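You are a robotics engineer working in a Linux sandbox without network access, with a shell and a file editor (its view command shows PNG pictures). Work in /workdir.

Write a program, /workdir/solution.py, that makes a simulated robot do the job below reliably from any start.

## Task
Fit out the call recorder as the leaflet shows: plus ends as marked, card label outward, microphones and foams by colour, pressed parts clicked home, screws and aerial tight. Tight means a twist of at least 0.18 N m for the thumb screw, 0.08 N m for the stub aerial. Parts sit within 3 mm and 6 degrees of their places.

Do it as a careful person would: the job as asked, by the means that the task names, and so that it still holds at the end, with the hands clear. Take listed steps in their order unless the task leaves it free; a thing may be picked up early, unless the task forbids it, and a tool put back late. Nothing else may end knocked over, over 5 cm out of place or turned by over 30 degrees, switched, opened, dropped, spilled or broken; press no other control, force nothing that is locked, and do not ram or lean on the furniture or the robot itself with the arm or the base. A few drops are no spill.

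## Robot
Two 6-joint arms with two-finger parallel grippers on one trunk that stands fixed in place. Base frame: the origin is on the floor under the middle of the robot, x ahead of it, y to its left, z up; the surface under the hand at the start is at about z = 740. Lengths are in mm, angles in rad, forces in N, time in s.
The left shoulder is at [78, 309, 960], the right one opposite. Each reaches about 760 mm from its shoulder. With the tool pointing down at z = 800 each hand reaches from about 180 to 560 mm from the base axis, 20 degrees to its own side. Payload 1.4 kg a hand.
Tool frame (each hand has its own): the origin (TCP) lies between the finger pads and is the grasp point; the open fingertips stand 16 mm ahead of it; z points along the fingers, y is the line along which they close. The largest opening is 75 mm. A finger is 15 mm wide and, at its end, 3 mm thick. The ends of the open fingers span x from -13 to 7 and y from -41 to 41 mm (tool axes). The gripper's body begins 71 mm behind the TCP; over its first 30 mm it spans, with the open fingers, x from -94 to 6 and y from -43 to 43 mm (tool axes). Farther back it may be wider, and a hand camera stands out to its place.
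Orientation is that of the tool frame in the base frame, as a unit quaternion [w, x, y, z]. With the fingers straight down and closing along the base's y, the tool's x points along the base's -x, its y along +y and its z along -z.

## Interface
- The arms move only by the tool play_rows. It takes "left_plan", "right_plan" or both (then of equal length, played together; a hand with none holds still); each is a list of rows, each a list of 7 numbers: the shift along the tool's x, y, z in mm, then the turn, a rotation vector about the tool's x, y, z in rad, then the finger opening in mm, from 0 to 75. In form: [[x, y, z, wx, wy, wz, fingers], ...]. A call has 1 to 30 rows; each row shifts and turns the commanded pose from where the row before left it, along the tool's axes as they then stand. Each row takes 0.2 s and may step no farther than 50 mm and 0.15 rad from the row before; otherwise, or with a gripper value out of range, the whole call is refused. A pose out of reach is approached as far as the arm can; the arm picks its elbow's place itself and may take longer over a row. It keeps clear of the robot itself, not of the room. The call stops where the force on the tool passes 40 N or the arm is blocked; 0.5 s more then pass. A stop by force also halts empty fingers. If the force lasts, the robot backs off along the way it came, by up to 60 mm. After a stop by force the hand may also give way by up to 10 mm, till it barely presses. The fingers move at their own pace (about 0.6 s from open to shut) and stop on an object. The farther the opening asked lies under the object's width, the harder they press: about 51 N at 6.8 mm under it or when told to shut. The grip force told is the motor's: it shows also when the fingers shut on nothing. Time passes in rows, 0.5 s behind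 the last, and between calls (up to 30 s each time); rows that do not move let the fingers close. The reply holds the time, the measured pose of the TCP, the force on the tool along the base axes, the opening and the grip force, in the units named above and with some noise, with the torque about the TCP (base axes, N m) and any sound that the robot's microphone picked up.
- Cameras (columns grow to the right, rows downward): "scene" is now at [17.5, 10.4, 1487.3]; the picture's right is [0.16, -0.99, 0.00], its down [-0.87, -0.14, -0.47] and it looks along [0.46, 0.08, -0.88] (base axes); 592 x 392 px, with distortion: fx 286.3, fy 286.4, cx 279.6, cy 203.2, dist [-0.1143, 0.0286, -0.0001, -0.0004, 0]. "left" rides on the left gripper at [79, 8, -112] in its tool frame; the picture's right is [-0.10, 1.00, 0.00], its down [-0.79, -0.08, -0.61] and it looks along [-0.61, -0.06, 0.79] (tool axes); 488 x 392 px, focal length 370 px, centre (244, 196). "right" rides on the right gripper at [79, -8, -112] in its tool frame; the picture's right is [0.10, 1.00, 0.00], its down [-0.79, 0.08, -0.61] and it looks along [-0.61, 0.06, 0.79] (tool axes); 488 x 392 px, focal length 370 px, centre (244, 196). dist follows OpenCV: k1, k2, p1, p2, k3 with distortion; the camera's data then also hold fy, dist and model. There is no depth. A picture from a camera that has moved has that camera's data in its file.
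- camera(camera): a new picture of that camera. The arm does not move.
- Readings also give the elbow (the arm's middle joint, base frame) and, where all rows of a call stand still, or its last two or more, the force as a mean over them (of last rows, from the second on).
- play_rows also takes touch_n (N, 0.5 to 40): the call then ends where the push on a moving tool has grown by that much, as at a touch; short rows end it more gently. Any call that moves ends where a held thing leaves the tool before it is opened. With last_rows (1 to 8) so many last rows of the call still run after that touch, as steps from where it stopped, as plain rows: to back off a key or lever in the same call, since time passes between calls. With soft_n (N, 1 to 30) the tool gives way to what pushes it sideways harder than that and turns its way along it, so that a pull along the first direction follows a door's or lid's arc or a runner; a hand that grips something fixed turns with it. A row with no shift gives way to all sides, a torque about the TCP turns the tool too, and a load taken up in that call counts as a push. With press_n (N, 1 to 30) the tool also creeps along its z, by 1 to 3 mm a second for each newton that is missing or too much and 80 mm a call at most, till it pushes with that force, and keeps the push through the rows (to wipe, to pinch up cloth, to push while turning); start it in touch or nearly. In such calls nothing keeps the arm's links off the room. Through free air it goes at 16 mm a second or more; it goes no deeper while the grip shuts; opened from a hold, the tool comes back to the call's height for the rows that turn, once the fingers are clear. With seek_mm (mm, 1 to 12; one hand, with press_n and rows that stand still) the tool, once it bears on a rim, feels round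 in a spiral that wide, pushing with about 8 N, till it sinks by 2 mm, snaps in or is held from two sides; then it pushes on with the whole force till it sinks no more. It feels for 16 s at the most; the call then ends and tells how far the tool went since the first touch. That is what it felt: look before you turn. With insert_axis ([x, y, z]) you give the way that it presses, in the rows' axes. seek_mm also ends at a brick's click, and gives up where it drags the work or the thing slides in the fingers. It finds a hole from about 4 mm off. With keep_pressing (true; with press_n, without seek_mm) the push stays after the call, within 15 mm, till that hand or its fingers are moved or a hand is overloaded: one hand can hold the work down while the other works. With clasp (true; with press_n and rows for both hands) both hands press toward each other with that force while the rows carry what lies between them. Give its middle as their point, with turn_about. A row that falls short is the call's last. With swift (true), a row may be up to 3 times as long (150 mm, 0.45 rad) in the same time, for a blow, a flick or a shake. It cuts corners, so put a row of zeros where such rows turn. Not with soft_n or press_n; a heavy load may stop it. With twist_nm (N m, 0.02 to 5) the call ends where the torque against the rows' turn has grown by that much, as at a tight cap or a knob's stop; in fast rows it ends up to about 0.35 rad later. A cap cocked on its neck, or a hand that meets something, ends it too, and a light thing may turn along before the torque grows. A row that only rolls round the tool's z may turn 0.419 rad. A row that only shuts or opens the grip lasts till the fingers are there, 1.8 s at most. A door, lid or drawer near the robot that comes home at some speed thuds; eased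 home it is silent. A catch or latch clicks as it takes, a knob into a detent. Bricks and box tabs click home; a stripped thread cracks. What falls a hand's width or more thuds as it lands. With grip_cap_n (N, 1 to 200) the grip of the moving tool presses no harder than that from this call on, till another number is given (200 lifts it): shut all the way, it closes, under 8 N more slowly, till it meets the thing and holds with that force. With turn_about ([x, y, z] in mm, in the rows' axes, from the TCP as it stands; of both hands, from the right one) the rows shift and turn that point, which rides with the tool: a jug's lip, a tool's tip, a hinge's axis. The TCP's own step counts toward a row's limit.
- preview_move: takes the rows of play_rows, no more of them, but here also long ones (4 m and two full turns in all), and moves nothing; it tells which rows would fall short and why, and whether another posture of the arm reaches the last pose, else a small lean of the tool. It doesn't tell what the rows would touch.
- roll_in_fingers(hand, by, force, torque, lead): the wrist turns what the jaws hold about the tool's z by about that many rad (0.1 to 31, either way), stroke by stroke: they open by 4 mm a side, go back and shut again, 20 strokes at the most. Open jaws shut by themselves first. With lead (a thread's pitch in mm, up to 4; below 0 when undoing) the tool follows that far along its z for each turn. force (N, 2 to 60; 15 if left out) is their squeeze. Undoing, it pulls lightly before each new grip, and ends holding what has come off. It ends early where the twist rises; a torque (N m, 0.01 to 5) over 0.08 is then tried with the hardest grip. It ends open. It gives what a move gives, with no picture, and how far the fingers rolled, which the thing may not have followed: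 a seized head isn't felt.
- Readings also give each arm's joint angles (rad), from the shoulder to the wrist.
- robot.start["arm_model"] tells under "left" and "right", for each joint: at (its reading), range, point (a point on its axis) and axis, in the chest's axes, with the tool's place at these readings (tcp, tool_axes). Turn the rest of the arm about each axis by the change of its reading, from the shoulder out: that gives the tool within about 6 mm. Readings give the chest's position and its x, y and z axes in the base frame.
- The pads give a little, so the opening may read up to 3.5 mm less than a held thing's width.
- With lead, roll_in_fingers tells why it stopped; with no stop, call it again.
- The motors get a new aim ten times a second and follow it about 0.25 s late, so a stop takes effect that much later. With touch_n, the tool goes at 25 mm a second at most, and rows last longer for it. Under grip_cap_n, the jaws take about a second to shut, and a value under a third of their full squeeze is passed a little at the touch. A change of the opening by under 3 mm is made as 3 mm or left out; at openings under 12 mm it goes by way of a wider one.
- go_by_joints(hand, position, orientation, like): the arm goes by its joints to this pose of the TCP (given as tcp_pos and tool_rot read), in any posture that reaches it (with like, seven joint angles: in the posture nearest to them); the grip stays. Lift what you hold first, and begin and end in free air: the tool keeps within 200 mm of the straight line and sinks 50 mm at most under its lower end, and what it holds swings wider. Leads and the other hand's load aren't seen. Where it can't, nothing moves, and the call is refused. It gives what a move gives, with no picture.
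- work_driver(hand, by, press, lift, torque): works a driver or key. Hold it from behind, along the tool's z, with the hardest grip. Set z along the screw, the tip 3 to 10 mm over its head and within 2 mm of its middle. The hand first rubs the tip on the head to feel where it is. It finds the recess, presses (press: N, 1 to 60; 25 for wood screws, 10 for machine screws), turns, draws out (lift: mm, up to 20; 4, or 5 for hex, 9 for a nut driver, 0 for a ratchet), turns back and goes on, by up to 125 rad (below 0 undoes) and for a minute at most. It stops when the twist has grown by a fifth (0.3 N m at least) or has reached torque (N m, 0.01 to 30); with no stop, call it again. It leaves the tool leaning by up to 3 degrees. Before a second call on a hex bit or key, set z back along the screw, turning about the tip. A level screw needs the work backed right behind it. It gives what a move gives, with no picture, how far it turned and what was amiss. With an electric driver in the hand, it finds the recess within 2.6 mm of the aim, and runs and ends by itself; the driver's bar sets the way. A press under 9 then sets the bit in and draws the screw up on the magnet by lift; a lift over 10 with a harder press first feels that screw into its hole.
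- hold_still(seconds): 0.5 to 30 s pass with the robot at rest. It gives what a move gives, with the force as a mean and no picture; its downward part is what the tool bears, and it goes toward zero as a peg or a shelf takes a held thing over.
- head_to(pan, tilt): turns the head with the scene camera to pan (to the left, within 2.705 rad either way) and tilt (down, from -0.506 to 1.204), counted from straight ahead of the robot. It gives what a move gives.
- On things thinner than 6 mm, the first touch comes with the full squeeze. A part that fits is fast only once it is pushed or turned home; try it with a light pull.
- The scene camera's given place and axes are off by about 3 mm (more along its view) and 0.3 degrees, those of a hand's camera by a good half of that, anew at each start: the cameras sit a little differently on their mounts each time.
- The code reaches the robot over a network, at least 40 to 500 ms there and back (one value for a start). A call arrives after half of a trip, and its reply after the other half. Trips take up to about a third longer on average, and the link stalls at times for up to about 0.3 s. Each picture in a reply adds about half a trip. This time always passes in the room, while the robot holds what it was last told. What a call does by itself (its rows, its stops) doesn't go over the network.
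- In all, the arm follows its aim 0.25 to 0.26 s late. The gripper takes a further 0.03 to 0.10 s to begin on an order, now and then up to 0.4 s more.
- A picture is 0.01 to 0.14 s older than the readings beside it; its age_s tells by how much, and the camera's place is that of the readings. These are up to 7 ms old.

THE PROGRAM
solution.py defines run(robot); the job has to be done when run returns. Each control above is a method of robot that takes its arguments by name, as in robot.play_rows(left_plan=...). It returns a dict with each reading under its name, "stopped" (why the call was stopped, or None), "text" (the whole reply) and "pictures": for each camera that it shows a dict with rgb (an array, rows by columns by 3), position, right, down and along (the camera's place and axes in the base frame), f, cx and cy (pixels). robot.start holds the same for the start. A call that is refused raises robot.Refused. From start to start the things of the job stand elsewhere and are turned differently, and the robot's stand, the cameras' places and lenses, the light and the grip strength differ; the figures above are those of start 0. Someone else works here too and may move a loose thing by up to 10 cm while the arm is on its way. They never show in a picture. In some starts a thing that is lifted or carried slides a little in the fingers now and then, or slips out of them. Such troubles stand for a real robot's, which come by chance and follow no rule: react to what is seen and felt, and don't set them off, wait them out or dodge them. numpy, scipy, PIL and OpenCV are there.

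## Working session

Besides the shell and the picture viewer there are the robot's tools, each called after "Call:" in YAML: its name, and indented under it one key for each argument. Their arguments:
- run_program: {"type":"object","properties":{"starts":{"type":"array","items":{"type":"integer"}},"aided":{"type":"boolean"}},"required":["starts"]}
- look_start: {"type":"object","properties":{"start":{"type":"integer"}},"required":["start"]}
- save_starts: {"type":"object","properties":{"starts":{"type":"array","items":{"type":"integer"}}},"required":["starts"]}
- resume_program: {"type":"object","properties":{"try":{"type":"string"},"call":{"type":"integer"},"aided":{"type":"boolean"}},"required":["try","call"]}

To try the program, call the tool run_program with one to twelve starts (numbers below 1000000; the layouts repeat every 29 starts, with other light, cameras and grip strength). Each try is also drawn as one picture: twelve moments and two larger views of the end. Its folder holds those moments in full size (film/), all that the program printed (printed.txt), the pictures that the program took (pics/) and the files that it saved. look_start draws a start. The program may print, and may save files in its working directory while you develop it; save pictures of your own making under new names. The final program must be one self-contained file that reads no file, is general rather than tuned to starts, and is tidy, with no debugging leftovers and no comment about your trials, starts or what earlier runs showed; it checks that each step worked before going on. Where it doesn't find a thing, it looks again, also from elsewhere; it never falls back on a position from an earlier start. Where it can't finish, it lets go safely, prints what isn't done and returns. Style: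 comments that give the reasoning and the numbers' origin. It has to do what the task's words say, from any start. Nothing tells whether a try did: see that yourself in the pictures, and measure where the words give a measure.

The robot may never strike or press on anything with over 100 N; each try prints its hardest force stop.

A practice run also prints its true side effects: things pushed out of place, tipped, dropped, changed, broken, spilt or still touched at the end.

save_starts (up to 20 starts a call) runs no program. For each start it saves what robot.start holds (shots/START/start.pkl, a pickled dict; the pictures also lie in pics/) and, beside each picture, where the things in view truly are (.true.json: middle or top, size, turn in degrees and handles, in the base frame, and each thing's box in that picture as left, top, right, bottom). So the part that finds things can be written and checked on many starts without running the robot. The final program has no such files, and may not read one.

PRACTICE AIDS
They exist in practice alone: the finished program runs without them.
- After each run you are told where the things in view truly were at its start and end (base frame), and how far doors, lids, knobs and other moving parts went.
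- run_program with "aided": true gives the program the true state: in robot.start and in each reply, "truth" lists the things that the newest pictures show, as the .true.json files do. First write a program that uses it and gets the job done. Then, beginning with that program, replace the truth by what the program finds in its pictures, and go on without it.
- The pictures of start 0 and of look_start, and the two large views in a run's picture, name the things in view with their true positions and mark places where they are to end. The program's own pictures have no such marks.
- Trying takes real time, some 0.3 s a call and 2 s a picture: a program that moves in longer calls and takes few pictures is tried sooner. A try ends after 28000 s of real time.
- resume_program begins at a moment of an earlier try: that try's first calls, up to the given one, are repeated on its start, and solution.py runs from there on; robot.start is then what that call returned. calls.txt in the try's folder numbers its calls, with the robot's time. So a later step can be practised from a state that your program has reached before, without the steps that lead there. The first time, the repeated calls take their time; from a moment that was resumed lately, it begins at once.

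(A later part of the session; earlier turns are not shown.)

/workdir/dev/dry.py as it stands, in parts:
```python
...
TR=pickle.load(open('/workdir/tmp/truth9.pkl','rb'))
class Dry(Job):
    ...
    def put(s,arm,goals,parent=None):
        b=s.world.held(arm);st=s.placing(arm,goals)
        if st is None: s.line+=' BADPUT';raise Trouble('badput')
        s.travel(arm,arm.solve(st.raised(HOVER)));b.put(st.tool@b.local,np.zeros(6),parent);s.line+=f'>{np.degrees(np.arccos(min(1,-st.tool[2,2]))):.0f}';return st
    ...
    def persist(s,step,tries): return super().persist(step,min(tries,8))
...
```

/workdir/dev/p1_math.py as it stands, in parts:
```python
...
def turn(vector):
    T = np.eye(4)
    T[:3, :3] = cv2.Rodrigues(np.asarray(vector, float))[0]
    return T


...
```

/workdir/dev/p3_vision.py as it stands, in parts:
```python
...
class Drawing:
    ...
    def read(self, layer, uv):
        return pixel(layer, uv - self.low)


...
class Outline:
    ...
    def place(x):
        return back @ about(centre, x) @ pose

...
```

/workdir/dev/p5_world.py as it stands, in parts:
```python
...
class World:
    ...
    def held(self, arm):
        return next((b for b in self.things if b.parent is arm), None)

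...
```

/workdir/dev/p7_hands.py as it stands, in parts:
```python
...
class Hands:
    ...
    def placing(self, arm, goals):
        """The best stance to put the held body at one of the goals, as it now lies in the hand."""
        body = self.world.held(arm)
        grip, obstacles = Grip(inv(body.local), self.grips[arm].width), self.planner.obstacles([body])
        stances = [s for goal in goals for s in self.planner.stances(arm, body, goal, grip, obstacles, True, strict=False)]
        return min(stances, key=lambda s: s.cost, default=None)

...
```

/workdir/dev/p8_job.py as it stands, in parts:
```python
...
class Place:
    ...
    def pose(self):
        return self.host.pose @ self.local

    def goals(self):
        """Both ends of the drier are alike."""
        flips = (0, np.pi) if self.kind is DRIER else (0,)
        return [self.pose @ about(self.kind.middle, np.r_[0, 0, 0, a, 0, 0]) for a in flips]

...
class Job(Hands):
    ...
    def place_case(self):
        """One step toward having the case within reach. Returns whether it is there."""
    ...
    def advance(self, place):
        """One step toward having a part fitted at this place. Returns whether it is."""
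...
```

```bash
cd /workdir && cat dev/p8_job.py
```

```text
from p7_hands import *

# --------------------------------------------------------------------- job

class Place:
    """Where a part goes on its host. It first meets the host `entry` mm over that place,
    finds its way in from `capture` mm aside (along the host's x and y), and then rests `loose`
    mm over it till it is pushed (with `push` N at most) or turned (to `torque` N m)."""

    def __init__(self, name, parts, host, local, entry, capture, loose, push=0.0, clicks=False, torque=0.0):
        self.name, self.parts, self.host, self.local = name, parts, host, local
        self.entry, self.capture, self.loose = entry, capture * np.ones(2), loose
        self.push, self.clicks, self.torque = push, clicks, torque
        self.kind, self.part = parts[0].kind, None      # part: the one that is fitted here
        self.lead = self.kind.middle if self.kind is CELL else np.zeros(3)      # the point that is aimed
        self.misses = 0         # how often the held part has not gone in
        self.pushes = 0         # how often it has had the full push
        self.turned = 0.0       # how far it has been screwed in, in rad
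        self.felt = False       # whether it has clicked, or stopped the turning hand

    @property
    def pose(self):
        return self.host.pose @ self.local

    def goals(self):
        """Both ends of the drier are alike."""
        flips = (0, np.pi) if self.kind is DRIER else (0,)
        return [self.pose @ about(self.kind.middle, np.r_[0, 0, 0, a, 0, 0]) for a in flips]

    def miss(self, part):
        """How far a part is from here sideways and upward, and by what angle."""
        way = part.centre - apply(self.pose, self.kind.middle)
        if self.kind.turns:
            return norm(way[:2]), way[2], norm(gap(self.pose, part.pose)[3:])
        return norm(way[:2]), way[2], min(np.arccos(np.clip(goal[:3, 2] @ part.pose[:3, 2], -1, 1)) for goal in self.goals())

    def holds(self, part):
        """Whether a part rests in the mouth of this place."""
        aside, high, angle = self.miss(part)
        if self.kind.big:
            return aside < 4 and high < self.loose + 2 and angle < 0.04
        return aside < 6 + 10 * angle and -6 < high < self.loose + 5 and angle < 0.25


class Aim:
    """A held part on its way to a place, and how it is to be turned there."""

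    def __init__(self, stance, part, place):
        self.arm, self.part, self.place = stance.arm, part, place
        self.spin = inv(place.pose) @ stance.tool @ part.local
        self.lead = apply(inv(self.spin), place.lead)       # the aimed point, on the part

    @property
    def tip(self):
        """The aimed point, on the tool."""
        return apply(self.part.local, self.lead)

    @property
    def over(self):
        """Where that point is, counted from where it is to end."""
        return apply(self.part.pose, self.lead) - apply(self.place.pose @ self.spin, self.lead)

    def tool(self, height, aside=(0, 0)):
        return shift(*aside, height) @ self.place.pose @ self.spin @ inv(self.part.local)

    def trim(self, height, aside, within, **options):
        """Sets the part at this height, to `within` mm sideways."""
        kind = self.part.kind
        yaw = 0.005 if kind.big else 0.02 if kind.turns or kind is CELL else 0.2
        self.arm.trim(self.tip, self.tool(height, aside), (within, 1.8, 0.012 if kind.big else 0.03, yaw), **options)

    def poise(self, height, aside):
        """Sets the part so that a dip will bring it to the mouth at `aside`. Returns where it will truly come."""
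        drift, entry = self.arm.arc(self.tip)[0][:2], self.place.entry
        self.trim(height, aside - drift * (height - entry), max(0.35 * self.place.capture.min(), 0.4), drift=drift)
        return self.over[:2] + drift * (self.over[2] - entry)

    def dip(self, height):
        self.arm.dip(self.tip, self.over[2] - height)

    def probe(self, height):
        """Whether the part gets down to this height. On a rim, the dip presses with some 3 N."""
        for _ in range(2):
            if self.over[2] > height:
                self.dip(height - 4.5)
        return self.over[2] < height


class Job(Hands):
    """Fits out the recorder."""

    def __init__(self, robot):
        super().__init__(robot)
        w = self.world
        # In the leaflet's order. A push fit takes 25 N at most.
        self.places = [Place("cell", w.cells, w.case, shift(*xy, 22) @ turn(HALF * Y) @ shift(-CELL.middle), 18, 2, 8, 32, True)
                       for xy in CRADLES]
        self.places += [Place("card", [w.card], w.case, shift(*SLOT, FLOOR), 12.6, (4, 0.8), 5, 32, True),
                        Place("drier", [w.drier], w.case, shift(*RING, FLOOR), 9, 1.2, 0, 8),
                        Place("lid", [w.lid], w.case, shift(0, BOSSES[0][1], RIM - 6), 6, 1.2, 0, 12)]
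        self.places += [Place("thumb screw", w.screws, w.lid, shift(x, 0, 0), 23, 1.6, 5.7, torque=0.18) for x, _ in BOSSES]
        self.places += [Place("aerial", [w.aerial], w.case, shift(*STUD, DECK), 9, 1.4, 3, torque=0.08)]
        self.places += [Place(c + " microphone", [w.microphones[c]], w.case, shift(*xy, DECK - 12), 12, 1.8, 2, 32, True)
                        for c, xy in SOCKETS.items()]
        self.places += [Place(c + " foam", [w.foams[c]], w.case, shift(*xy, 69), 24, 2.2, 1.5, 32, True) for c, xy in SOCKETS.items()]

    # ---------------------------------------------------------- planning
    def puts(self, part, goals, keys):
        """Of the (arm, grip) in `keys`, those that can put a part at a goal, with their costs."""
        obstacles, out = self.planner.obstacles([part]), {}
        for arm, grip in keys:
            costs = [s.cost for goal in goals for s in self.planner.stances(arm, part, goal, grip, obstacles, placing=True)]
            if costs:
                out[arm, grip] = min(costs)
        return out

    def direct(self, part, place, takes):
        """(cost, stance) of the best way to take a part and fit it in one go, or None.
        A screw's head is too short to be swivelled into line by the pads."""
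        puts = self.puts(part, place.goals(), [key for key, s in takes.items() if s.grip.fits and not (s.swivel and part.kind is SCREW)])
        return min(((takes[key].cost + cost, takes[key]) for key, cost in puts.items()), key=lambda t: t[0], default=None)

    def stops(self, part, tilts, avoid=()):
        """Poses on the table, at these tilts, where a part may be laid down for a while; best first, with their costs."""
        world, kind = self.world, part.kind
        obstacles, reach = self.planner.obstacles([part], extra=avoid), min(kind.size, 60)
        spots = np.mgrid[280:580:40, -440:441:40, TABLE:TABLE + 1].reshape(3, -1).T
        room = obstacles.distances(np.c_[spots + 12 * Z, np.full(len(spots), reach)], far=60, table=False)
        room = np.minimum(room, world.inside(spots) - reach - 40)       # round things may roll
        far = np.max([np.linalg.norm((spots - arm.foot[:3, 3])[:, :2], axis=1) for arm in world.arms], 0)
        cost = np.maximum(far - 480, 0) / 60 + 30 / np.maximum(room, 1)
        for k, tilt in itertools.product([k for k in np.argsort(cost) if room[k] > 12], tilts):
            lying = turn(tilt * Y) @ shift(-kind.middle)
            lying[2, 3] -= apply(lying, kind.mesh.points)[:, 2].min()
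            for yaw in np.arange(8) * np.pi / 4 if tilt or kind.turns else [0]:
                pose = shift(spots[k]) @ turn(yaw * Z) @ lying
                balls = moved(pose, kind.balls)
                if not kind.big or min(obstacles.clearance(balls, table=False), world.inside(balls).min() - 20) > 15:
                    yield cost[k], pose

    def relay(self, part, takes, place=None, avoid=()):
        """Lays a part down elsewhere, if can be where it can then be taken straight to its place."""
        planner, obstacles = self.planner, self.planner.obstacles([part])
        ends = self.puts(part, place.goals(), [(a, g) for a in self.world.arms for g in GRIPS[part.kind] if g.fits]) if place else {}
        starts, finals, options = sorted(takes, key=lambda key: takes[key].cost), sorted(ends, key=ends.get), []
        tilts = {part.kind.tilts[0], min(part.kind.tilts, key=lambda tilt: abs(np.cos(tilt) - part.pose[2, 2]))}
        for cost, pose in itertools.islice(self.stops(part, tilts, avoid), 300):
            puts = ((takes[a, g], s) for a, g in starts[:20] for s in planner.stances(a, part, pose, g, obstacles, placing=True))
            for take, put in itertools.islice(puts, 1):
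                onward = (s.cost + ends[a, g] for a, g in finals for s in planner.stances(a, part, pose, g, obstacles)[:1])
                options.append((cost + take.cost + put.cost + min(itertools.islice(onward, 4), default=100 * bool(place)), take, pose))
            if sum(o[0] < 100 for o in options) > 12 or len(options) > 80:
                break
        if not options:
            return self.drag(part)
        _, stance, pose = min(options, key=lambda o: o[0])
        log("relay", part.name, stance.arm.name, round(_, 1), pose[:3, 3], pose[:3, 2])
        self.lift(part, stance)
        self.set_down(stance.arm, pose)

    def put_aside(self, arm):
        """Lays down whatever a hand holds: as it rests, or else aslant, so that it tips over the last bit."""
        body = self.world.held(arm)
        for tilt in body.kind.tilts + ([-0.15, 0.15] if body.kind.big else [1.2, 1.9, 0.8, 2.3, 0.4, 2.7]):
            for _, pose in itertools.islice(self.stops(body, [tilt]), 300):
                if self.placing(arm, [pose]):
                    return self.set_down(arm, pose)
        raise Trouble(f"there is nowhere to put the {body.name}")

    def fetch(self, parts, place):
        """Takes one of these parts in a grip that will fit it, or brings one nearer to that."""
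        takes = {p: self.planner.takes(p) for p in parts}
        plans = [(*plan, p) for p in parts for plan in [self.direct(p, place, takes[p])] if plan]
        if plans:
            cost, stance, part = min(plans, key=lambda plan: plan[0])
            log("=====", place.name, part.name, stance.arm.name, round(cost, 1), stance.tool[:3, 2], truth_line(part))
            place.misses, place.pushes, place.turned, place.felt = 0, 0, 0.0, False
            return self.lift(part, stance)
        part = max(parts, key=lambda p: len(takes[p]))
        if part is self.world.card:
            return self.place_case()
        return self.relay(part, takes[part], place) if takes[part] else self.drag(part)

    # ------------------------------------------------------------ the case
    def awkwardness(self, pose):
        """What speaks against working on the case at this pose: each place has to be
        in reach of an upright hand, best of the one on whose side its part lies."""
        world, cost = self.world, 0.0
        feet = np.array([arm.foot[:2, 3] for arm in world.arms])
        for place in self.places:
            if place.part is None:
                local = place.local if place.host is world.case else self.places[6].local @ place.local
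                far = np.linalg.norm(apply(pose @ local, place.lead)[:2] - feet, axis=1)
                near = np.linalg.norm(np.mean([p.centre[:2] for p in place.parts], 0) - feet, axis=1).argmin()
                limit = 470 if place.torque else 490
                cost += max(far.min() - limit, 0) / 3 + np.clip(far[near] - limit, 0, 60) / 150
        return cost

    def card_cost(self, pose, takes):
        """The card can't be laid down, so with the case at this pose one of its `takes` has to fit it."""
        goal, trunk = pose @ self.places[4].local, Obstacles(TRUNK)
        return min((0.4 * (take.cost + put.cost) - 2 for (arm, grip), take in takes.items() for put in
                    self.planner.stances(arm, self.world.card, goal, grip, trunk, placing=True)), default=20 * bool(takes))

    def place_case(self):
        """One step toward having the case within reach. Returns whether it is there."""
        world, planner, case = self.world, self.planner, self.world.case
        small = [b for b in world.known() if not b.kind.big and not b.rides(case) and b.parent is None]
        large = planner.obstacles([case] + small + [b for b in world.known() if b.rides(case)])
        corners = np.array([(x, y, 0) for x in (-115, 115) for y in (-81, 81)])
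        rim = np.array([(*(a + (b - a) * t)[:2], 8, 3) for a, b in zip(corners[[0, 1, 3, 2]], corners[[1, 3, 2, 0]])
                        for t in np.arange(0, 1, 0.1)])

        def outlook(pose):
            own = Obstacles([slab((-115, 115), (-81, 81), (0, 60))])
            blocking = [b for b in small if own.clearance(moved(inv(pose) @ b.pose, b.kind.balls), table=False) < 22]
            return self.awkwardness(pose), large.clearance(moved(pose, rim), far=70, table=False), blocking

        options = []
        for x, y, yaw in np.mgrid[310:480:20, -200:201:25, 0:6.28:np.pi / 12].reshape(3, -1).T:
            pose = shift(x, y, TABLE) @ turn(yaw * Z)
            if world.inside(apply(pose, corners)).min() > 25 and self.awkwardness(pose) < 5:
                cost, room, blocking = outlook(pose)
                if room > 14:
                    options.append((cost + 20 / room + 1.2 * len(blocking) + 1, len(options), pose, blocking))
        cards = planner.takes(world.card) if world.card.known and not world.card.fitted else {}
        staying = self.awkwardness(case.pose) + self.card_cost(case.pose, cards)
        log("case: staying", staying, "best", [round(o[0], 1) for o in sorted(options)[:3]])
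        if not options or staying < min(options)[0] + 1:
            return True
        takes, best = planner.takes(case), None
        for cost, _, pose, blocking in sorted(options)[:200]:
            if best and cost > best[0] - 1.5:
                break
            cost += self.card_cost(pose, cards)
            obstacles = planner.obstacles([case] + blocking)
            for (arm, grip), take in sorted(takes.items(), key=lambda t: t[1].cost)[:12]:
                for put in planner.stances(arm, case, pose, grip, obstacles, placing=True)[:1]:
                    total = cost + 0.4 * (take.cost + put.cost)
                    if best is None or total < best[0]:
                        best = total, take, pose, blocking
        if staying < (best[0] - 1.5 if best else 8):
            return True
        if best is None:
            self.drag(case)
            return False
        _, take, pose, blocking = best
        log("case to", pose[:2, 3], yaw_of(pose), take.arm.name, take.grip.width, take.tool[:3, 2], [b.name for b in blocking])
        if blocking:
            self.relay(blocking[0], planner.takes(blocking[0]), avoid=[(pose @ shift(0, 0, 25), np.array([125, 91, 25]), False)])
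        else:
            self.lift(case, take)
            self.set_down(take.arm, pose)
        return False

    # ------------------------------------------------------------- fitting
< truncated lines 257-269 >
...          raise Trouble(f"the {part.name} or the case is not where it was")
        shy *= part is world.lid
        self.glide(arm, aim.tool(clear + 14, shy), 8, 0)
        self.glide(arm, aim.tool(clear + 6, shy), 3)
        self.look(arm, *hosts, *[part] * (part is not world.card), slid=1.5)
        log("in hand", gap(inv(self.grips[arm].pose), part.local), errs(world, [*hosts, part]))

    def feel(self, aim, depth):
        """Hops till the held part sinks `depth` mm into the mouth of its place. The pictures leave some doubt of
        where that is: each hop goes for the likeliest spot, and one that fails makes those round it unlikely."""
        world, arm, part, place = self.world, aim.arm, aim.part, aim.place
        point, height = apply(part.pose, aim.lead), place.entry + (3 if part is world.lid else 4.5)
        A = (part.motion(point) - place.host.motion(point))[:2]
        doubt, spots = 2 * A @ world.belief.cov @ A.T + np.eye(2), square(41) * 6
        chance = np.exp(-0.5 * (spots @ np.linalg.inv(doubt) * spots).sum(1)) + 0.01
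        mouth = place.host.pose[:2, :2] / place.capture
        near = np.linalg.norm((spots[:, None] - spots) @ mouth, axis=-1) < 1
        for _ in range(2 if part.kind.soft else 12):
            if part is world.lid and aim.over[2] > 11:
                shy = -3 * world.case.pose[:2, 1]
                aim.trim(17, shy, 1.2, tries=4)
                self.glide(arm, aim.tool(8.5, shy), 3)
            aside = aim.poise(height, spots[(near @ chance * (1 - 0.002 * (spots ** 2).sum(1))).argmax()])
            if part.kind.soft:
                # A foam that meets the rim slides in the light grip, which only a picture tells.
                aim.dip(place.entry - 2)
                self.glide(arm, aim.tool(place.entry - 10, aside), 2)
                self.look(arm, part, slid=2, guesses=[shift(0, 0, place.entry - aim.over[2]) @ part.pose])
            sunk = aim.over[2] < place.entry - depth if part.kind.soft else aim.probe(place.entry - depth)
            log("hop", aside @ place.host.pose[:2, :2], "->", aim.over @ place.host.pose[:3, :3], arm.reply[arm.name + "_force"], np.sqrt(np.diag(doubt)))
            if sunk:
                return (aside + aim.over[:2]) / 2
            chance[np.linalg.norm((spots - aside) @ mouth, axis=1) < 1] *= 0.15
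            aim.dip(height)
        place.misses += 2 * part.kind.soft      # it has slid as far as the fingers allow
        raise Trouble(f"the {part.name} did not find its way in")

    def thread(self, aim):
        """Starts the card in its slot, which is only 0.6 mm longer and 1 mm wider than it. It goes in aslant, its
        low corner 5 mm short of one end; then it is drawn to that end and set upright. Returns where the slot is."""
        arm, card, place = aim.arm, aim.part, aim.place
        way = np.sign(aim.spin[0, 2]) * place.pose[:3, 0]
        aim.spin = shift(-5 * np.sign(aim.spin[0, 2]) * X) @ aim.spin
        # A touch on the slot's wall tells how far the card stands out of the fingers.
        aim.poise(place.entry + 4.5, 3.4 * place.pose[:2, 1])
        aim.dip(place.entry - 6)
        log("touch", aim.over @ place.pose[:3, :3], arm.reply[arm.name + "_force"])
        if -3 < aim.over[2] - place.entry < 5:
            card.local = inv(arm.pose) @ shift(0, 0, place.entry - aim.over[2]) @ card.pose
        aim.dip(place.entry + 4.5)
        self.feel(aim, 2)
        over, arm.load, arm.load_at = aim.over, 1.5 * way, aim.tip
        self.glide(arm, aim.tool(over[2] + 0.5, (over + (6.5 - over @ way) * way)[:2]), 2, 1)
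        log("drawn", aim.over @ place.pose[:3, :3], arm.reply[arm.name + "_force"])
        aim.spin = np.eye(4)
        self.glide(arm, aim.tool(over[2] - 2.5, (aim.over + way)[:2]), 2, 1)
        log("upright", aim.over @ place.pose[:3, :3], arm.reply[arm.name + "_force"])
        arm.load = 0.5 * way
        return aim.over[:2]

    def seat(self, arm, place):
        """Lowers the held part into the mouth of its place. Returns the stance."""
        part = self.world.held(arm)
        # At 0.22 rad, the card's slanted length just passes the slot.
        stance = self.placing(arm, [place.pose @ turn(a * Y) for a in (-0.22, 0.22)] if part.kind is CARD else place.goals())
        place.misses += 1
        if stance is None:
            place.misses += 3
            raise Trouble(f"the {part.name} lies badly in the hand")
        aim = Aim(stance, part, place)
        self.line_up(aim)
        aside = self.thread(aim) if part.kind is CARD else self.feel(aim, min(4.5, (place.entry - place.loose) / 2))
        self.glide(arm, aim.tool(place.loose - 4, aside), 3)
        log("glided", aim.over, arm.reply[arm.name + "_force"])
        if aim.over[2] > place.loose + 2.5 and "snap" not in arm.heard:
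            self.press(arm, aim.tip, 6)
        if (aim.over[2] > place.loose + 3.5 or norm(aim.over[:2]) > 9) and "snap" not in arm.heard:
            raise Trouble(f"the {part.name} did not go down into its place")
        return stance

    def press(self, arm, tip, most):
        """Pushes straight down at `tip`, harder and harder, till there is a click."""
        start, arm.load = arm.pose, np.zeros(3)
        for force in np.linspace(0, most, 1 + int(np.ceil(most / 6)))[1:]:
            q = arm.solve(shift(0, 0, (arm.pose - start)[2, 3]) @ start, 0.02)
            q = arm.q.copy() if q is None else q
            arm.bear(tip, q, force + np.array([-4, -2, -1, 0, 0]))
            log("bear", force, (arm.pose - start)[:3, 3], arm.reply[arm.name + "_force"], arm.reply["stopped"], self.peek(arm))
            if arm.reply["stopped"] or "snap" in arm.heard:
                break
        arm.bear(tip, arm.q.copy(), force * np.array([0.6, 0.3, 0, 0]))

    def peek(self, arm):  # DEV
        pass  # DEV

    def press_home(self, arm, place, tip=None):
        self.press(arm, apply(self.world.held(arm).local, place.lead) if tip is None else tip, place.push)
        place.pushes += 1
        place.felt |= "snap" in arm.heard

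    def tamp(self, part, place):
        """Pushes a foam down with the fingertips on its top; in a grip it would pinch the microphone."""
        grip, obstacles = Grip(shift(0, 0, part.kind.length) @ DOWN @ shift(-FINGERTIP), 0), self.planner.obstacles([part])
        stance = min((s for arm in self.world.arms for s in self.planner.stances(arm, part, part.pose, grip, obstacles)),
                     key=lambda s: s.cost, default=None)
        if stance is None:
            raise Trouble(f"the hand can't stand over the {part.name}")
        self.hover(stance, part)
        stance = self.follow_up(part, stance)
        arm, arm.grip, arm.heard = stance.arm, 8, ""
        self.glide(arm, stance.raised(7), 6)
        arm.trim(FINGERTIP, stance.raised(7), (1.2, 3, 0.03, 0.2), 5)
        self.glide(arm, stance.tool, 4, 0)
        self.press_home(arm, place, FINGERTIP)
        part.put(place.pose, (1, 1, 3, 0.03, 0.03, 0), place.host)
        self.draw_back(arm, part)

    def sweep(self, arm, part, pose, grip):
        """The longest run of stances, 15 degrees apart, through which a hand can turn clockwise."""
        stances = sorted(self.planner.stances(arm, part, pose, grip, self.planner.obstacles([part])),
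                         key=lambda s: -arm.solve(s.tool)[5])
        breaks = [k + 1 for k, (a, b) in enumerate(zip(stances, stances[1:])) if norm(gap(a.tool, b.tool)[3:]) > 0.3]
        return max(np.split(np.array(stances, object), breaks), key=len)

    def tighten(self, part, place):
        """Turns a screw or the aerial, stroke by stroke, till it is tight. Both have a pitch of 1 mm."""
        def due():
            return shift(0, 0, max(place.loose - place.turned / (2 * np.pi), 0)) @ place.pose

        part.put(due(), (0.7, 0.7, 1.5, 0.02, 0.02, 0), place.host)
        run = max((self.sweep(arm, part, part.pose, grip) for arm in self.world.arms
                   for grip in GRIPS[part.kind] if grip.pose[2, 2] < -0.99), key=len)
        if len(run) < 4:
            raise Trouble(f"there is no room to turn the {part.name}")
        arm, grip, opening = run[0].arm, run[0].grip, min(s.opening for s in run)
        first, axis = inv(part.pose) @ run[0].tool, inv(grip.pose)[:3, 3]
        self.approach(part, run[0])
        if not place.holds(part):
            raise Trouble(f"the {part.name} is not in its thread")
        # A stroke has to fit into one call. The pads slip at some 0.013 N m for each newton
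        # of grip; they are set to slip at about twice the twist asked, which spares the thread.
        span, squeeze, stiff = min((len(run) - 1) * np.pi / 12, 3.9), 10 + 90 * place.torque, 0
        log("strokes of", span, arm.name, opening, truth_line(part))
        for stroke in range(int(2 * np.pi * (place.loose + 2) / span) + 5):
            path = [arm.solve(due() @ first @ about(axis, np.r_[0, 0, 0, 0, 0, a]), 0.02) for a in np.arange(0, span, 0.132)]
            path = [q for q in path if q is not None]
            self.go(arm, [q for q in path[::-1] if q[5] > arm.q[5]] or path[:1], 1)
            arm.trim(GRASP, arm.frames(path[0])[-1], (1.2, 2, 0.03, 0.1), 4)
            self.shut(part, run[0], squeeze)
            arm.load, arm.load_at = -3 * Z, GRASP       # a light push starts the thread
            arm.follow(path, 0)
            stop, twist = arm.reply["stopped"] or "", abs(arm.reply[arm.name + "_torque"][2])
            place.turned += abs(path[0][5] - arm.q[5])
            astray = norm((apply(arm.pose, axis) - place.pose[:3, 3])[:2])
            log(" stroke", stroke, round(twist, 2), round(place.turned, 1), gap(arm.frames(path[-1])[-1], arm.pose), arm.reply[arm.name + "_force"], arm.width, stop)
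            self.relax(arm)
            arm.set_grip(opening, grip_cap_n=200)
            if astray > 15 or (stop and "left the tool" not in stop):
                raise Trouble(stop or f"the {part.name} does not turn true")
            # The joints' friction adds up to 0.08 N m to the reading. So the twist has to be felt
            # twice, and more often if it comes before the thread can have run down.
            if twist > place.torque + 0.08:
                stiff += 1
            elif stop or twist > 0.11:
                squeeze *= 1.15     # the pads slip too soon
            if stiff >= (2 if place.turned > 5 * place.loose else 4):
                place.felt = True
                break
        part.put(due(), (0.7, 0.7, 1.5, 0.02, 0.02, 0), place.host)
        self.draw_back(arm, part)

    def fit(self, arm, place):
        """Sets the held part into its place, and presses it home if the hand stands upright."""
        part, arm.heard = self.world.held(arm), ""
        stance = self.seat(arm, place)
        if place.push and not part.kind.soft and arm.pose[2, 2] < -0.95:
            self.press_home(arm, place)
        place.felt |= "snap" in arm.heard
        self.let_go(arm, stance.opening, place.host)

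    def finish(self, part, place):
        """Brings home a part that rests in the mouth of its place."""
        if place.torque:
            return self.tighten(part, place)
        if part.kind.soft:
            return self.tamp(part, place)
        upright = [s for s in self.planner.takes(part).values() if s.tool[2, 2] < -0.95 and s.grip.fits]
        if not upright:
            raise Trouble(f"the hand can't stand over the {part.name}")
        stance = self.approach(part, min(upright, key=lambda s: s.cost + 30 * s.tool[2, 2]))
        self.take(part, stance)
        self.press_home(stance.arm, place)
        self.let_go(stance.arm, stance.opening, place.host)

    def check(self, part, place):
        """Counts a part as fitted if it has clicked, or is tight and looks so. Where only the pictures can tell, they must have
        shown it within narrower bounds; a part that should have clicked must also have had the full push twice."""
        aside, high, angle = place.miss(part)
        if place.felt:
            home = place.clicks or (aside < 6 and -6 < high < 3 and angle < 0.2)
        else:
            home = (part.sure and aside < 3 and -4 < high < 2.5 and angle < (0.025 if part.kind.big else 0.11)
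                    and not place.torque and place.pushes >= 2 * place.clicks)
        log("check", part.name, home, place.felt, place.pushes, part.sure, np.array([aside, high, angle]), truth_line(part), truth_line(self.world.case))
        place.felt &= home
        if home:
            part.put(part.pose if part.kind.big else place.pose, np.repeat([0.3, 0.002], 3), place.host)
            part.sure = part.fitted = True
            place.part = part

    def advance(self, place):
        """One step toward having a part fitted at this place. Returns whether it is."""
        world = self.world
        self.locate()
        arm = next((a for a in world.arms if world.held(a)), None)
        parts = [p for p in place.parts if p.known and not p.fitted]
        if not (parts and world.case.known):
            raise Trouble(f"no {place.name} or no case is to be seen")
        part = world.held(arm) if arm else next((p for p in parts if place.holds(p)), None)
        if arm and (part not in parts or (place.misses > 2 and part is not world.card)):
            self.put_aside(arm)         # a new grip may do better, but a card can't be taken off the table
        elif arm:
            self.fit(arm, place)
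            self.check(part, place)
        elif part:
            self.finish(part, place)
            self.check(part, place)
        elif self.awkwardness(world.case.pose) < 8 or self.place_case():
            self.fetch(parts, place)
        return place.part is not None

    def persist(self, step, tries):
        """Repeats a step till it tells that it is done."""
        troubled = False
        for _ in range(tries):
            try:
                if troubled:
                    self.recover()
                troubled = False
                if step():
                    return True
            except (Trouble, self.robot.Refused) as trouble:
                print("Trying again:", trouble)
                troubled = True
        return False

    def tidy(self):
        """Empties both hands and takes them out of the way."""
        self.recover()
        for arm in self.world.arms:
            if self.world.held(arm):
                self.put_aside(arm)
            self.park(arm)
        return True

    def work(self):
        self.survey()
        self.persist(lambda: self.locate() or self.place_case(), 12)
        # Each step builds on those before it, so the work ends at one that can't be done.
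        for place in self.places:
            if not self.persist(lambda: self.advance(place), 24):
                break
        self.persist(self.tidy, 4)
        undone = [place.name for place in self.places if place.part is None]
        print("Not fitted: " + ", ".join(undone) if undone else "The recorder is fitted out.")
```

```bash
cd /workdir && sed -n 255,272p dev/p8_job.py; cat dev/hx.py; cat dev/dry.py
```

```text
    # ------------------------------------------------------------- fitting
    def line_up(self, aim):
        """Brings the held part over its place, and looks at both."""
        world, arm, part, place = self.world, aim.arm, aim.part, aim.place
        hosts = [world.case] + [place.host] * (place.host is not world.case)
        # The lid comes down a little away from the deck, whose top is 12 mm over the rim.
        # The card is looked at beside its slot, which looks like its edge.
        clear, away = {LID: (12, 3), CARD: (place.entry, 16)}.get(part.kind, (place.entry, 0))
        shy = -away * world.case.pose[:2, 1]
        self.park(world.other(arm))
        self.travel(arm, arm.solve(aim.tool(clear + 30, shy), 0.03))
        self.look(arm, *hosts, part)
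        if not (self.gripping(arm, part) and world.case.sure):
            raise Trouble(f"the {part.name} or the case is not where it was")
        shy *= part is world.lid
        self.glide(arm, aim.tool(clear + 14, shy), 8, 0)
        self.glide(arm, aim.tool(clear + 6, shy), 3)
"""dev harness: logging, overlays, recording, state for resuming"""
import pickle,sys,os,time,traceback,io
import p8_job,p2_models,p6_plan
from p8_job import *
from tw import draw,truth_of,NAMES
np.set_printoptions(precision=2,suppress=True,linewidth=220)
class Capped(Exception): pass
class Rec:
    def __init__(s,robot): s.r=robot;s.start=robot.start;s.Refused=robot.Refused;s.n=0;s.t=robot.start.get('t',0);s.truth=robot.start.get('truth');s.last=''
    def __getattr__(s,name):
        def f(**k):
            s.n+=1;s.last=name
            if s.n>G.get('cap',2400): raise Capped()
            out=getattr(s.r,name)(**k);s.t=out.get('t',s.t)
            if out.get('truth'): s.truth=out['truth']
            for line in out.get('text','').split('\n'):
                if any(w in line.lower() for w in('sound','heard','click','thud','stopped','crack','out of reach')) and 'stopped: None' not in line: log('   >>',line[:200])
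            return out
        return f
G={}
def log(*a):
    R=G['R'];a=list(a)
    for k,x in enumerate(a):
        if isinstance(x,View):
            os.makedirs('ov',exist_ok=True);name=f'ov/{R.n:04d}.jpg';a[k]=name
            cv2.imwrite(name,draw(G['w'],x,2)[:,:,::-1],[cv2.IMWRITE_JPEG_QUALITY,80])
            w=G['w'];pickle.dump(dict(raw=cv2.imencode('.png',np.clip(x.raw,0,255).astype(np.uint8))[1],gain=w.gains[x.carrier],f=x.f,centre=x.centre,pose=x.pose,cam=x.carrier.name,widths=[m.width for m in w.arms],mounts=[m.mount for m in w.arms],things={b.name:b.pose for b in w.known()},truth=R.truth),open(name[:-3]+'pkl','wb'))
        elif isinstance(x,(float,np.floating)): a[k]=round(float(x),2)
    print(f'[{R.n} {R.t:.0f}]',*a,file=G['f'],flush=True)
KINDS=[CASE,LID,LEAFLET,CARD,BLOCK,BOARD,CELL,DRIER,SCREW,AERIAL,*MICROPHONES.values(),*FOAMS.values()]
class P(pickle.Pickler):
    def persistent_id(s,o):
        if isinstance(o,Rec): return 'R'
        if isinstance(o,Kind): return KINDS.index(o)
class U(pickle.Unpickler):
    def persistent_load(s,i): return G['R'] if i=='R' else KINDS[i]
def dump(job):
    os.makedirs('state',exist_ok=True)
    P(open(f"state/{G['R'].n:04d}.pkl",'wb')).dump(job)
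def trouble(*a):
    log('!!',*a);G['tr']=G.get('tr',0)+1
    if G['tr']>G.get('most',99): raise Capped()
def patch():
    for m in list(sys.modules.values()):
        if getattr(m,'__name__','').startswith('p') and getattr(m,'__file__','') and '/workdir/dev' in m.__file__ and hasattr(m,'log'):
            m.log=log;m.errs=errs;m.truth_line=truth_line;m.print=trouble
    if not hasattr(Job,'_advance'):
        Job._advance=Job.advance;Job.advance=lambda s,p:(dump(s),log('advance',p.name),s._advance(p))[2]
def attach(robot,cls,state=None):
    R=G['R']=Rec(robot);G['f']=open('log.txt','w');patch()
    h=U(open(state,'rb')).load() if state else cls(R)
    G['w']=h.world;return h
def load(state):
    G['R']=Rec.__new__(Rec);G['R'].__dict__.update(n=0,t=0,truth=None);h=U(open(state,'rb')).load();G['w']=h.world;return h
def errs(w,bodies=None):
    T=G['R'].truth or []
    return ' '.join(f"{b.name}:{(b.centre-t['centre']).round(1)}" for b in bodies or w.known() for t in [truth_of(b,T)] if t)
def truth_line(b):
    t=truth_of(b,G['R'].truth or [])
    return t and f"{t['centre']} yaw {t['yaw']} tilt {t['tilt']}"
def summary(h):
    print('t',round(G['R'].t),'calls',G['R'].n,'undone',[p.name for p in h.places if p.part is None])
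"""dev: runs the planner through a whole job with things teleported"""
import sys; sys.path.insert(0,'/workdir/dev')
from tw import *
import p8_job
from p8_job import *
p8_job.truth_line=lambda b:None
TR=pickle.load(open('/workdir/tmp/truth9.pkl','rb'))
class Dry(Job):
    def __init__(s,n,poses):
        Arm.resync=lambda a:None
        r=Fake(pickle.load(open(f'/workdir/shots/{n%29}/start.pkl','rb')));r.Refused=KeyboardInterrupt
        super().__init__(r);w=s.world;s.line=f'{n}:'
        w.table=np.array([[195,-600],[968,600.]])
        for b in w.things:
            if b.name in poses: b.put(poses[b.name],np.zeros(6));b.sure=True
        w.card.put(w.card.pose,np.zeros(6),w.board)
        for a in w.arms: s.park(a)
    def survey(s): pass
    def locate(s): pass
    def recover(s): pass
    def travel(s,arm,goal,rest=2):
        if goal is None or not(s.planner.route(arm,goal,25.) or s.planner.route(arm,goal,10.) or s.planner.route(arm,goal,3.)): s.line+=' NOROUTE'
        if goal is not None: arm.q=goal
    def lift(s,body,st):
        a=st.arm;s.park(s.world.other(a));s.travel(a,a.solve(st.raised(HOVER)));a.q=a.solve(st.tool)
        body.put(a.pose@inv(st.grip.pose),np.zeros(6),a);s.grips[a]=st.grip;s.st=st
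        s.line+=f' {a.name[0].upper()}:{body.name[0]+body.name[-1] if " " in body.name else body.name}{np.degrees(np.arccos(min(1,-st.tool[2,2]))):.0f}';a.q=a.solve(st.raised(HOVER))
    def put(s,arm,goals,parent=None):
        b=s.world.held(arm);st=s.placing(arm,goals)
        if st is None: s.line+=' BADPUT';raise Trouble('badput')
        s.travel(arm,arm.solve(st.raised(HOVER)));b.put(st.tool@b.local,np.zeros(6),parent);s.line+=f'>{np.degrees(np.arccos(min(1,-st.tool[2,2]))):.0f}';return st
    def set_down(s,arm,goal): s.put(arm,[goal]);s.line+='(T)'
    def fit(s,arm,place):
        b=s.world.held(arm);st=s.put(arm,place.goals(),place.host)
        if st.tool[2,2]<-.95 and not place.torque: place.felt=True
    def finish(s,part,place):
        if place.torque:
            run=max((s.sweep(a,part,part.pose,g) for a in s.world.arms for g in GRIPS[part.kind] if g.pose[2,2]<-.99),key=len);s.line+=f'(turn{len(run)})'
        elif not [x for x in s.planner.takes(part).values() if x.tool[2,2]<-.95 and x.grip.fits]: s.line+='(NOUP)'
        place.felt=True
    def drag(s,b):
        r=s.planner.rake(b);s.line+=f' DRAG:{b.name}{r and r[1][:2].round()}'
        if not r: raise Trouble('norake')
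        b.put(shift(r[1]*.6)@b.pose,np.zeros(6))
    def persist(s,step,tries): return super().persist(step,min(tries,8))
if __name__=='__main__':
  for n in list(map(int,sys.argv[1:])) or TR:
    t=time.time();j=Dry(n,TR[n][1]);j.work();c=j.world.case.pose;print(j.line,'| case',c[:2,3].round(),round(np.degrees(yaw_of(c))),round(time.time()-t),'s',flush=True)
```

```bash
cd /workdir && cat dev/p7_hands.py
```

```text
from p6_plan import *

# ---------------------------------------------------------------- handling
GRASP = np.array([0, 0, 12.0])      # the point between the pads that is aimed


class Trouble(Exception):
    """A step did not come off; the robot looks again and tries anew."""


class Hands:
    """Looking for things, taking them and putting them down."""

    def __init__(self, robot):
        self.robot = robot
        self.world = World(robot)
        self.planner = Planner(self.world)
        self.glances = []       # (point, direction) of the looks taken so far
        self.trying = None      # (body, tool's pose) while a hand goes for something
        self.grips = {}         # the grip in which each arm last took something
        for arm in self.world.arms:
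            arm.resync()

    # ------------------------------------------------------------ moving
    def park(self, arm):
        """Out to the side, where the head's camera sees past the arm; a full hand stays over the table."""
        place = (330, 480 * arm.side, 900) if self.world.held(arm) else (130, 560 * arm.side, 1010)
        q = angles(inv(arm.stand) @ shift(place) @ turn(arm.side * np.arctan2(abs(place[1]) - 300, place[0] - 60) * Z) @ DOWN)
        if np.abs(arm.q - q)[:3].max() > 0.1:
            self.travel(arm, q, rest=0)

    def go(self, arm, path, rest=2):
        if path is None:
            raise Trouble("there is no way for the arm")
        if not arm.follow(path, rest):
            raise Trouble(arm.reply["stopped"])

    def travel(self, arm, goal, rest=2):
        """Goes through free air. One arm works at a time."""
        if goal is None:
            raise Trouble("it is out of reach")
        self.go(arm, next(filter(None, (self.planner.route(arm, goal, room) for room in (25, 10, 3))), None), rest)
        if rest > 1 and np.abs(arm.q - goal).max() > 0.05:
            log("astray", arm.q - goal)
            if not self.world.held(arm):
                arm.resync()
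            self.go(arm, [goal], rest)

    def glide(self, arm, T, step=10.0, rest=2):
        self.go(arm, arm.line(T, step), rest)

    def hover(self, stance, body):
        """Brings the open hand over a stance and makes sure that the body is still there."""
        arm, self.trying = stance.arm, (body, stance.tool)
        self.park(self.world.other(arm))
        arm.grip = 75
        self.travel(arm, arm.solve(stance.raised(HOVER), 0.03))
        self.look(arm, body)
        if not body.sure:
            raise Trouble(f"the {body.name} is not where it was")

    def rise(self, arm, height=HOVER):
        """Draws the hand straight up, as far as the arm can, and away from the trunk."""
        stance = Stance(arm, None, arm.pose, 0, 0)
        stance.up += X * (8 - Obstacles(TRUNK).clearance(moved(arm.pose, PALM), far=8, table=False)) / 20
        self.go(arm, arm.line(stance.raised(height), 7) or arm.line(stance.raised(height / 2), 7)
                or [arm.q - (0, height / 450, 0, 0, 0, 0)], 0)

    def recover(self):
        """After any trouble: notes what has failed or fallen, and raises the hands clear."""
        self.planner.failed += [self.trying] if self.trying else []
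        self.trying = None
        for arm in self.world.arms:
            arm.take(self.robot.hold_still(seconds=0.5))
            body = self.world.held(arm)
            if body and not self.gripping(arm, body):
                self.world.lose(body)
                body = None
            arm.load, arm.bias = Z * (body.kind.weight if body else 0), np.zeros(6)
            if not body and arm.grip < arm.width:
                arm.set_grip(min(arm.width + 10, 75), grip_cap_n=200)
            if arm.pose[2, 3] < TABLE + 130:
                self.rise(arm)

    # ----------------------------------------------------------- looking
    def survey(self):
        """Searches the whole table with the head's camera for the things that are missing."""
        world = self.world
        for arm in world.arms:
            self.park(arm)
        self.robot.head_to(pan=0.0, tilt=HEAD_TILT)
        view = world.look(world.head)
        for body in world.known([world.leaflet]):
            if body.kind.big:
                world.sight(view, body, enough=0.4)
        world.search(view, [b for b in world.things if not b.known and b is not world.card])
        log("survey", view)
        if world.card.unseen is None and world.board.known:
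            # The card is too small for this camera, but its holder is at one end of the board.
            clues = Clues(view, world.items(), 1)
            maps, near = clues.maps(CARD), np.c_[square(5) * 3, np.zeros(25)]
            world.board.local = max((world.board.pose @ turn(a * Z) for a in FLIPS), key=lambda T: clues.weigh(
                CARD, maps, T, apply(T @ HOLDER, CARD.middle) + near)[0].max())
            world.card.put(world.board.pose @ HOLDER, np.r_[1, 1, 0.5, 0.02, 0.02, 0.02], world.board)
        for body in world.things:
            if body.unseen is None:
                body.unseen = np.ones(len(world.spots), bool)

    def inspect(self, point):
        """Looks at a point from 340 mm with a hand's camera, from a new side each time."""
        world, options = self.world, []
        for arm in [a for a in world.arms if world.held(a)] or world.arms:
            ray = arm.mount[:3, :3] @ unit((0, -0.18, 1))       # the fingers hide the picture's lower half
            radial = turn(np.arctan2(*(point - arm.foot[:3, 3])[1::-1]) * Z)
            obstacles, hand = self.planner.obstacles(), self.planner.riders(arm)
            for tilt in (-0.35, 0, 0.3, 0.6):
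                for spin in (0, -0.9, 0.9, -1.7, 1.7):
                    R = radial @ turn(-tilt * Y) @ turn(spin * Z) @ DOWN
                    way = apply(R, ray)
                    q = arm.solve(shift(point - apply(R, arm.mount[:3, 3]) - 340 * way) @ R, 0.15)
                    if q is not None and obstacles.clearance(arm.balls(q, hand), far=41) > 40:
                        stale = sum(max(0.7 - norm(way - w), 0) for p, w in self.glances if norm(p - point) < 60)
                        options.append((2 * way[2] + 2 * stale + 0.15 * norm(q - arm.q), len(options), arm, q, way))
        if not options:
            return
        _, _, arm, q, way = min(options)
        self.glances.append((point, way))
        self.park(world.other(arm))
        if not world.held(arm):
            arm.grip = 75
        self.travel(arm, q)
        view = world.look(arm)
        world.review(view)
        log("inspect", arm.name, point, "doubt:", [b.name for b in world.things if not b.sure], view)

    def locate(self):
        """Makes sure of all things: first where each is thought to be, then where
        it was last, then by the head's camera, and at last all over the table."""
        world, looks, surveys = self.world, {}, 0
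        for _ in range(80):
            doubtful = [b for b in world.things if not b.sure and b is not world.leaflet]
            body = next((b for b in doubtful if b.known), None) or next((b for b in doubtful if b.unseen.any()), None)
            if body is None:
                return
            looks[body] = looks.get(body, 0) + 1
            if body.known and looks[body] % 4 == 0:
                world.lose(body)
            elif body.known or (looks[body] == 1 and norm(body.centre) > 100):
                self.inspect(np.r_[body.centre[:2], np.clip(body.centre[2], TABLE, TABLE + 50)])
            elif surveys < 2:
                surveys += 1
                self.survey()
            else:
                left = np.flatnonzero(body.unseen)
                k = left[np.linalg.norm(world.spots[left] - body.centre, axis=1).argmin()]
                body.unseen[k] = False
                self.inspect(world.spots[k])

    def look(self, arm, *bodies, slid=4.0, guesses=()):
        """Takes a picture, and measures the large things and `bodies` in it. A body that
        should show well and doesn't is in doubt. Returns which of them were found."""
        world = self.world
        view = world.look(arm)
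        shares, found = world.shares(view), {}
        for body in world.known([world.leaflet]):
            if body in bodies:
                found[body] = world.sight(view, body, slid if shares[body] > 0.1 and not body.fitted else 0, guesses=guesses)
                body.sure &= bool(found[body] or body.fitted or body.parent is arm or shares[body] < 0.3)
            elif body.kind.big and shares[body] > 0.05:
                world.sight(view, body, enough=0.45)
        log("look", arm.name, [(b.name, round(found.get(b, -1), 2), round(shares.get(b, -1), 2)) for b in bodies], view)
        return [bool(found.get(b)) for b in bodies]

    # ------------------------------------------------------------ taking
    def follow_up(self, body, stance):
        """The stance like this one, now that the body's pose is known better."""
        swivels = (0, -0.25, 0.25, -0.5, 0.5) if stance.swivel else (0,)
        stances = self.planner.stances(stance.arm, body, body.pose, stance.grip, self.planner.obstacles([body]),
                                       swivels=swivels, strict=False)
        if not stances:
            raise Trouble("there is no room for the hand")
        return min(stances, key=lambda s: s.cost + 4 * norm(gap(s.tool, stance.tool)[3:]))

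    def approach(self, body, stance):
        """Brings the open fingers round a body, looking twice on the way."""
        arm = stance.arm
        self.hover(stance, body)
        stance = self.follow_up(body, stance)
        arm.grip = stance.opening
        if norm(gap(arm.pose, stance.raised(HOVER)) * (1, 1, 1, 60, 60, 60)) > 12:
            self.travel(arm, arm.solve(stance.raised(HOVER), 0.03), rest=1)
        # The hand trails its command by up to 7 mm, so it is trimmed before it has less room than that.
        hand, obstacles = hand_balls(stance.opening), self.planner.obstacles()
        top = max([h + 7 for h in (14, 21, 28, 35) if obstacles.clearance(moved(stance.raised(h), hand), table=False) < 7] + [14])
        self.glide(arm, stance.raised(max(top, 25)))
        self.look(arm, body)
        body.sure = True
        stance = self.follow_up(body, stance)
        for height in np.linspace(top, 0, 1 + int(np.ceil(top / 15))):
            if height < max(top, 25):
                self.glide(arm, stance.raised(max(height, 1)), 4)
            miss = arm.trim(GRASP, stance.raised(height), (1.8, 3, 0.04, 0.04) if height else (1.5, 1.5, 0.04, 0.04))
            if miss > 2.5:
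                log("at grip", height, gap(stance.tool, arm.pose))
                raise Trouble(f"the fingers did not get round the {body.name}")
        log("at grip", top, gap(stance.tool, arm.pose))
        return stance

    def gripping(self, arm, body):
        """Whether the hand still holds a body. The light grip on a foam doesn't show in the motor's force."""
        if body.kind.soft:
            return "left the tool" not in arm.heard or self.look(arm, body)[0]
        return arm.reply[arm.name + "_grip_force"] > 5 and arm.width > 0.4

    def shut(self, body, stance, force=200):
        """Grips a body, and checks its width; the pads give by up to 3.5 mm."""
        arm, width = stance.arm, stance.grip.width
        if body.kind.soft:
            self.pinch(arm, width)
        else:
            arm.set_grip(0, grip_cap_n=force)
        arm.heard = ""
        log("shut", arm.width, arm.reply[arm.name + "_grip_force"])
        if not (self.gripping(arm, body) and -5 < arm.width - width < 2.5):
            body.sure = False
            raise Trouble(f"the fingers shut to {arm.width:.1f} mm on the {body.name}")

    def pinch(self, arm, width):
        """Dents a foam by about 1.7 mm, which carries it; at 3 mm its bore no longer takes the microphone.
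        The fingers overshoot by up to 1.5 mm and make no small steps, so they are set anew till it is right."""
        order = width - 1
        for _ in range(12):
            for opening in (order + 4.5, order, order):
                arm.grip = opening
                arm.play([arm.aim] * 2)
            miss = arm.width - width + 1.7
            log(" pinch", order, arm.width)
            if abs(miss) < 0.5:
                break
            order -= 0.5 * miss

    def take(self, body, stance):
        """Shuts the fingers that stand round a body."""
        arm = stance.arm
        self.shut(body, stance)
        local = inv(arm.pose) @ body.pose
        if not body.kind.big:
            # The pads have turned and centred it between them.
            due = inv(stance.grip.pose)
            axis = due[:3, 2] if abs(due[1, 2]) > 0.9 else local[:3, 2] * (1, 0, 1)
            pivot = apply(stance.grip.pose, (-1, 0, 9)) * Z
            local = frame(due[:3, 0], axis, apply(local, pivot) * (1, 0, 1)) @ shift(-pivot)
        body.put(arm.pose @ local, (1.2, 0.5, 1, 0.01, 0.025, 0.015), arm)
        self.grips[arm], self.trying = stance.grip, None

    def lift(self, body, stance):
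        """Takes a body up from where it rests. The pads set flat things straight; at round ones it looks."""
        stance = self.approach(body, stance)
        arm, rest = stance.arm, body.pose
        lay = inv(arm.pose) @ rest
        self.take(body, stance)
        arm.load, arm.load_at = Z * body.kind.weight, apply(body.local, body.kind.middle)
        self.glide(arm, stance.raised(HOVER), 6)
        log("lifted", gap(stance.raised(HOVER), arm.pose))
        if not body.kind.turns:
            # A short thing may be jammed askew as it lay, and a foam may have stayed behind.
            self.look(arm, body, guesses=[arm.pose @ lay] + [rest] * body.kind.soft)
            log("in hand", gap(inv(stance.grip.pose), body.local), errs(self.world, [body]))
            if norm(body.centre - apply(rest, body.kind.middle)) < HOVER / 3:
                self.world.lose(body)
                raise Trouble(f"the {body.name} did not come along")

    def placing(self, arm, goals):
        """The best stance to put the held body at one of the goals, as it now lies in the hand."""
        body = self.world.held(arm)
        grip, obstacles = Grip(inv(body.local), self.grips[arm].width), self.planner.obstacles([body])
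        stances = [s for goal in goals for s in self.planner.stances(arm, body, goal, grip, obstacles, True, strict=False)]
        return min(stances, key=lambda s: s.cost, default=None)

    def relax(self, arm):
        """Takes the lead for a load or a push off the joints, so that the hand doesn't jump when it opens."""
        arm.load = np.zeros(3)
        arm.step([], np.zeros(0))

    def let_go(self, arm, opening, parent=None):
        """Opens, draws back and looks how the body has come to rest."""
        body = self.world.held(arm)
        self.relax(arm)
        pose = body.pose
        arm.set_grip(opening)
        body.put(pose, np.zeros(6), parent)
        self.world.belief.loosen(body.slot, self.world.freedom(body) * 2 + (0, 0, 1.5, 0.01, 0.01, 0))
        self.draw_back(arm, body)

    def draw_back(self, arm, body):
        self.trying = None
        self.rise(arm)
        arm.grip = 75
        arm.play([arm.aim] * 3)
        body.sure = self.look(arm, *[b for b in (body.parent, body) if b])[-1]

    def set_down(self, arm, goal):
        """Puts the held body on the table."""
        body, stance = self.world.held(arm), self.placing(arm, [goal])
        if stance is None:
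            raise Trouble(f"the {body.name} can't be put there")
        there = stance.tool @ body.local
        self.travel(arm, arm.solve(stance.raised(HOVER), 0.03))
        self.look(arm, body)
        stance.tool = there @ inv(body.local)
        self.glide(arm, stance.raised(10), 8, 1)
        self.glide(arm, stance.raised(-1), 3)
        log("down", gap(stance.tool, arm.pose), arm.reply[arm.name + "_force"])
        high = apply(body.pose, body.kind.mesh.points)[:, 2].min() - apply(there, body.kind.mesh.points)[:, 2].min()
        if high > 1:
            arm.dip(apply(body.local, body.kind.middle), high + 1)
        self.let_go(arm, stance.opening)

    def drag(self, body):
        """Draws a body that no grip can take over the table, with the shut fingertips."""
        plan = self.planner.rake(body)
        if plan:
            self.hover(plan[0], body)
            plan = self.planner.rake(body)
        if plan is None:
            raise Trouble(f"the {body.name} is out of reach")
        stance, way = plan
        arm, before = stance.arm, body.centre
        log("drag", body.name, arm.name, stance.cost, way, stance.tool[:3, 2], stance.tool[:3, 0], apply(stance.tool, FINGERTIP) - before, truth_line(body))
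        self.park(self.world.other(arm))
        arm.grip = 0
        self.travel(arm, arm.solve(stance.raised(HOVER)))
        self.glide(arm, stance.raised(8), 8)
        arm.trim(FINGERTIP, stance.raised(8), (2, 3, 0.05, 0.05), 4)
        self.glide(arm, stance.tool, 4, 0)
        # The soft wrist needs a lead both for the push and for the pull, which is about half of push and weight.
        push = min(2 + 2 * body.kind.weight, 8)
        path, arm.load_at = arm.line(shift(way) @ stance.tool, 4), FINGERTIP
        for arm.load, part in ((-Z * push / 2, [arm.q]), (-Z * push, [arm.q]), (unit(way) * (push + body.kind.weight) / 2 - Z * push, path)):
            self.go(arm, part, 1)
            log(" dragging", apply(arm.pose, FINGERTIP) - before, arm.reply[arm.name + "_force"])
        self.relax(arm)
        body.put(shift(way * 0.7) @ body.pose, self.world.freedom(body) * norm(way) / 4)
        self.draw_back(arm, body)
        log("dragged", body.sure, body.centre - before, truth_line(body))
        body.sure = False       # it may have rolled on, or stayed behind
```

```bash
cd /workdir/dev && python - <<'E'
s=open('dry.py').read()
s=s.replace("b=s.world.held(arm);st=s.put(arm,place.goals(),place.host)\n","b=s.world.held(arm)\n        if b.kind is CARD: s.line+=' LEAN'+''.join('01'[s.placing(arm,[place.pose@turn(a*Y)]) is not None] for a in (-.22,.22))\n        st=s.put(arm,place.goals(),place.host)\n")
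open('dry.py','w').write(s)
E
cat > /workdir/tmp/lean.py <<'E'
import sys; sys.path.insert(0,'/workdir/dev')
from dry import *
for n in list(TR)[int(sys.argv[1])::2]:
    j=Dry(n,TR[n][1]); j.persist(lambda: j.place_case(),12)
    for p in j.places[:4]:
        p.part=[c for c in j.world.cells if not c.fitted][0]; p.part.put(p.pose,np.zeros(6),j.world.case);p.part.fitted=True
    j.persist(lambda:j.advance(j.places[4]),8)
    print(j.line,flush=True)
E
(PYTHONPATH=.:$PYTHONPATH timeout 550 python ../tmp/lean.py 0 > ../tmp/l0.txt 2>&1 & PYTHONPATH=.:$PYTHONPATH timeout 550 python ../tmp/lean.py 1 > ../tmp/l1.txt 2>&1; wait); cat ../tmp/l0.txt ../tmp/l1.txt | cut -c1-150
```

```text
29: L:c10>0(T) R:case40>40(T) L:card0 LEAN11>0
34: L:c20>0(T) R:c415>15(T) L:case40>40(T) L:card15 LEAN11>15
38: R:case15>15(T) L:card0 LEAN11>0
43: L:c10>0(T) R:c30>0(T) R:case15>15(T) L:card0 LEAN11>0
49: R:s13>15(T) L:case15>15(T) L:card0 LEAN11>0
54: R:case0>0(T) L:card30 LEAN10>30
32: L:c415>15(T) R:case40>40(T) L:card15 LEAN10>15
36: L:case0>0(T) L:card0 LEAN11>0
41: R:c40>0(T) L:c30>0(T) R:case30>30(T) L:card15 LEAN01>15
46: R:card40 LEAN11>40
52: R:case15>15(T) L:card0 LEAN11>0
56: R:case40>40(T) L:card15 LEAN11>15
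```

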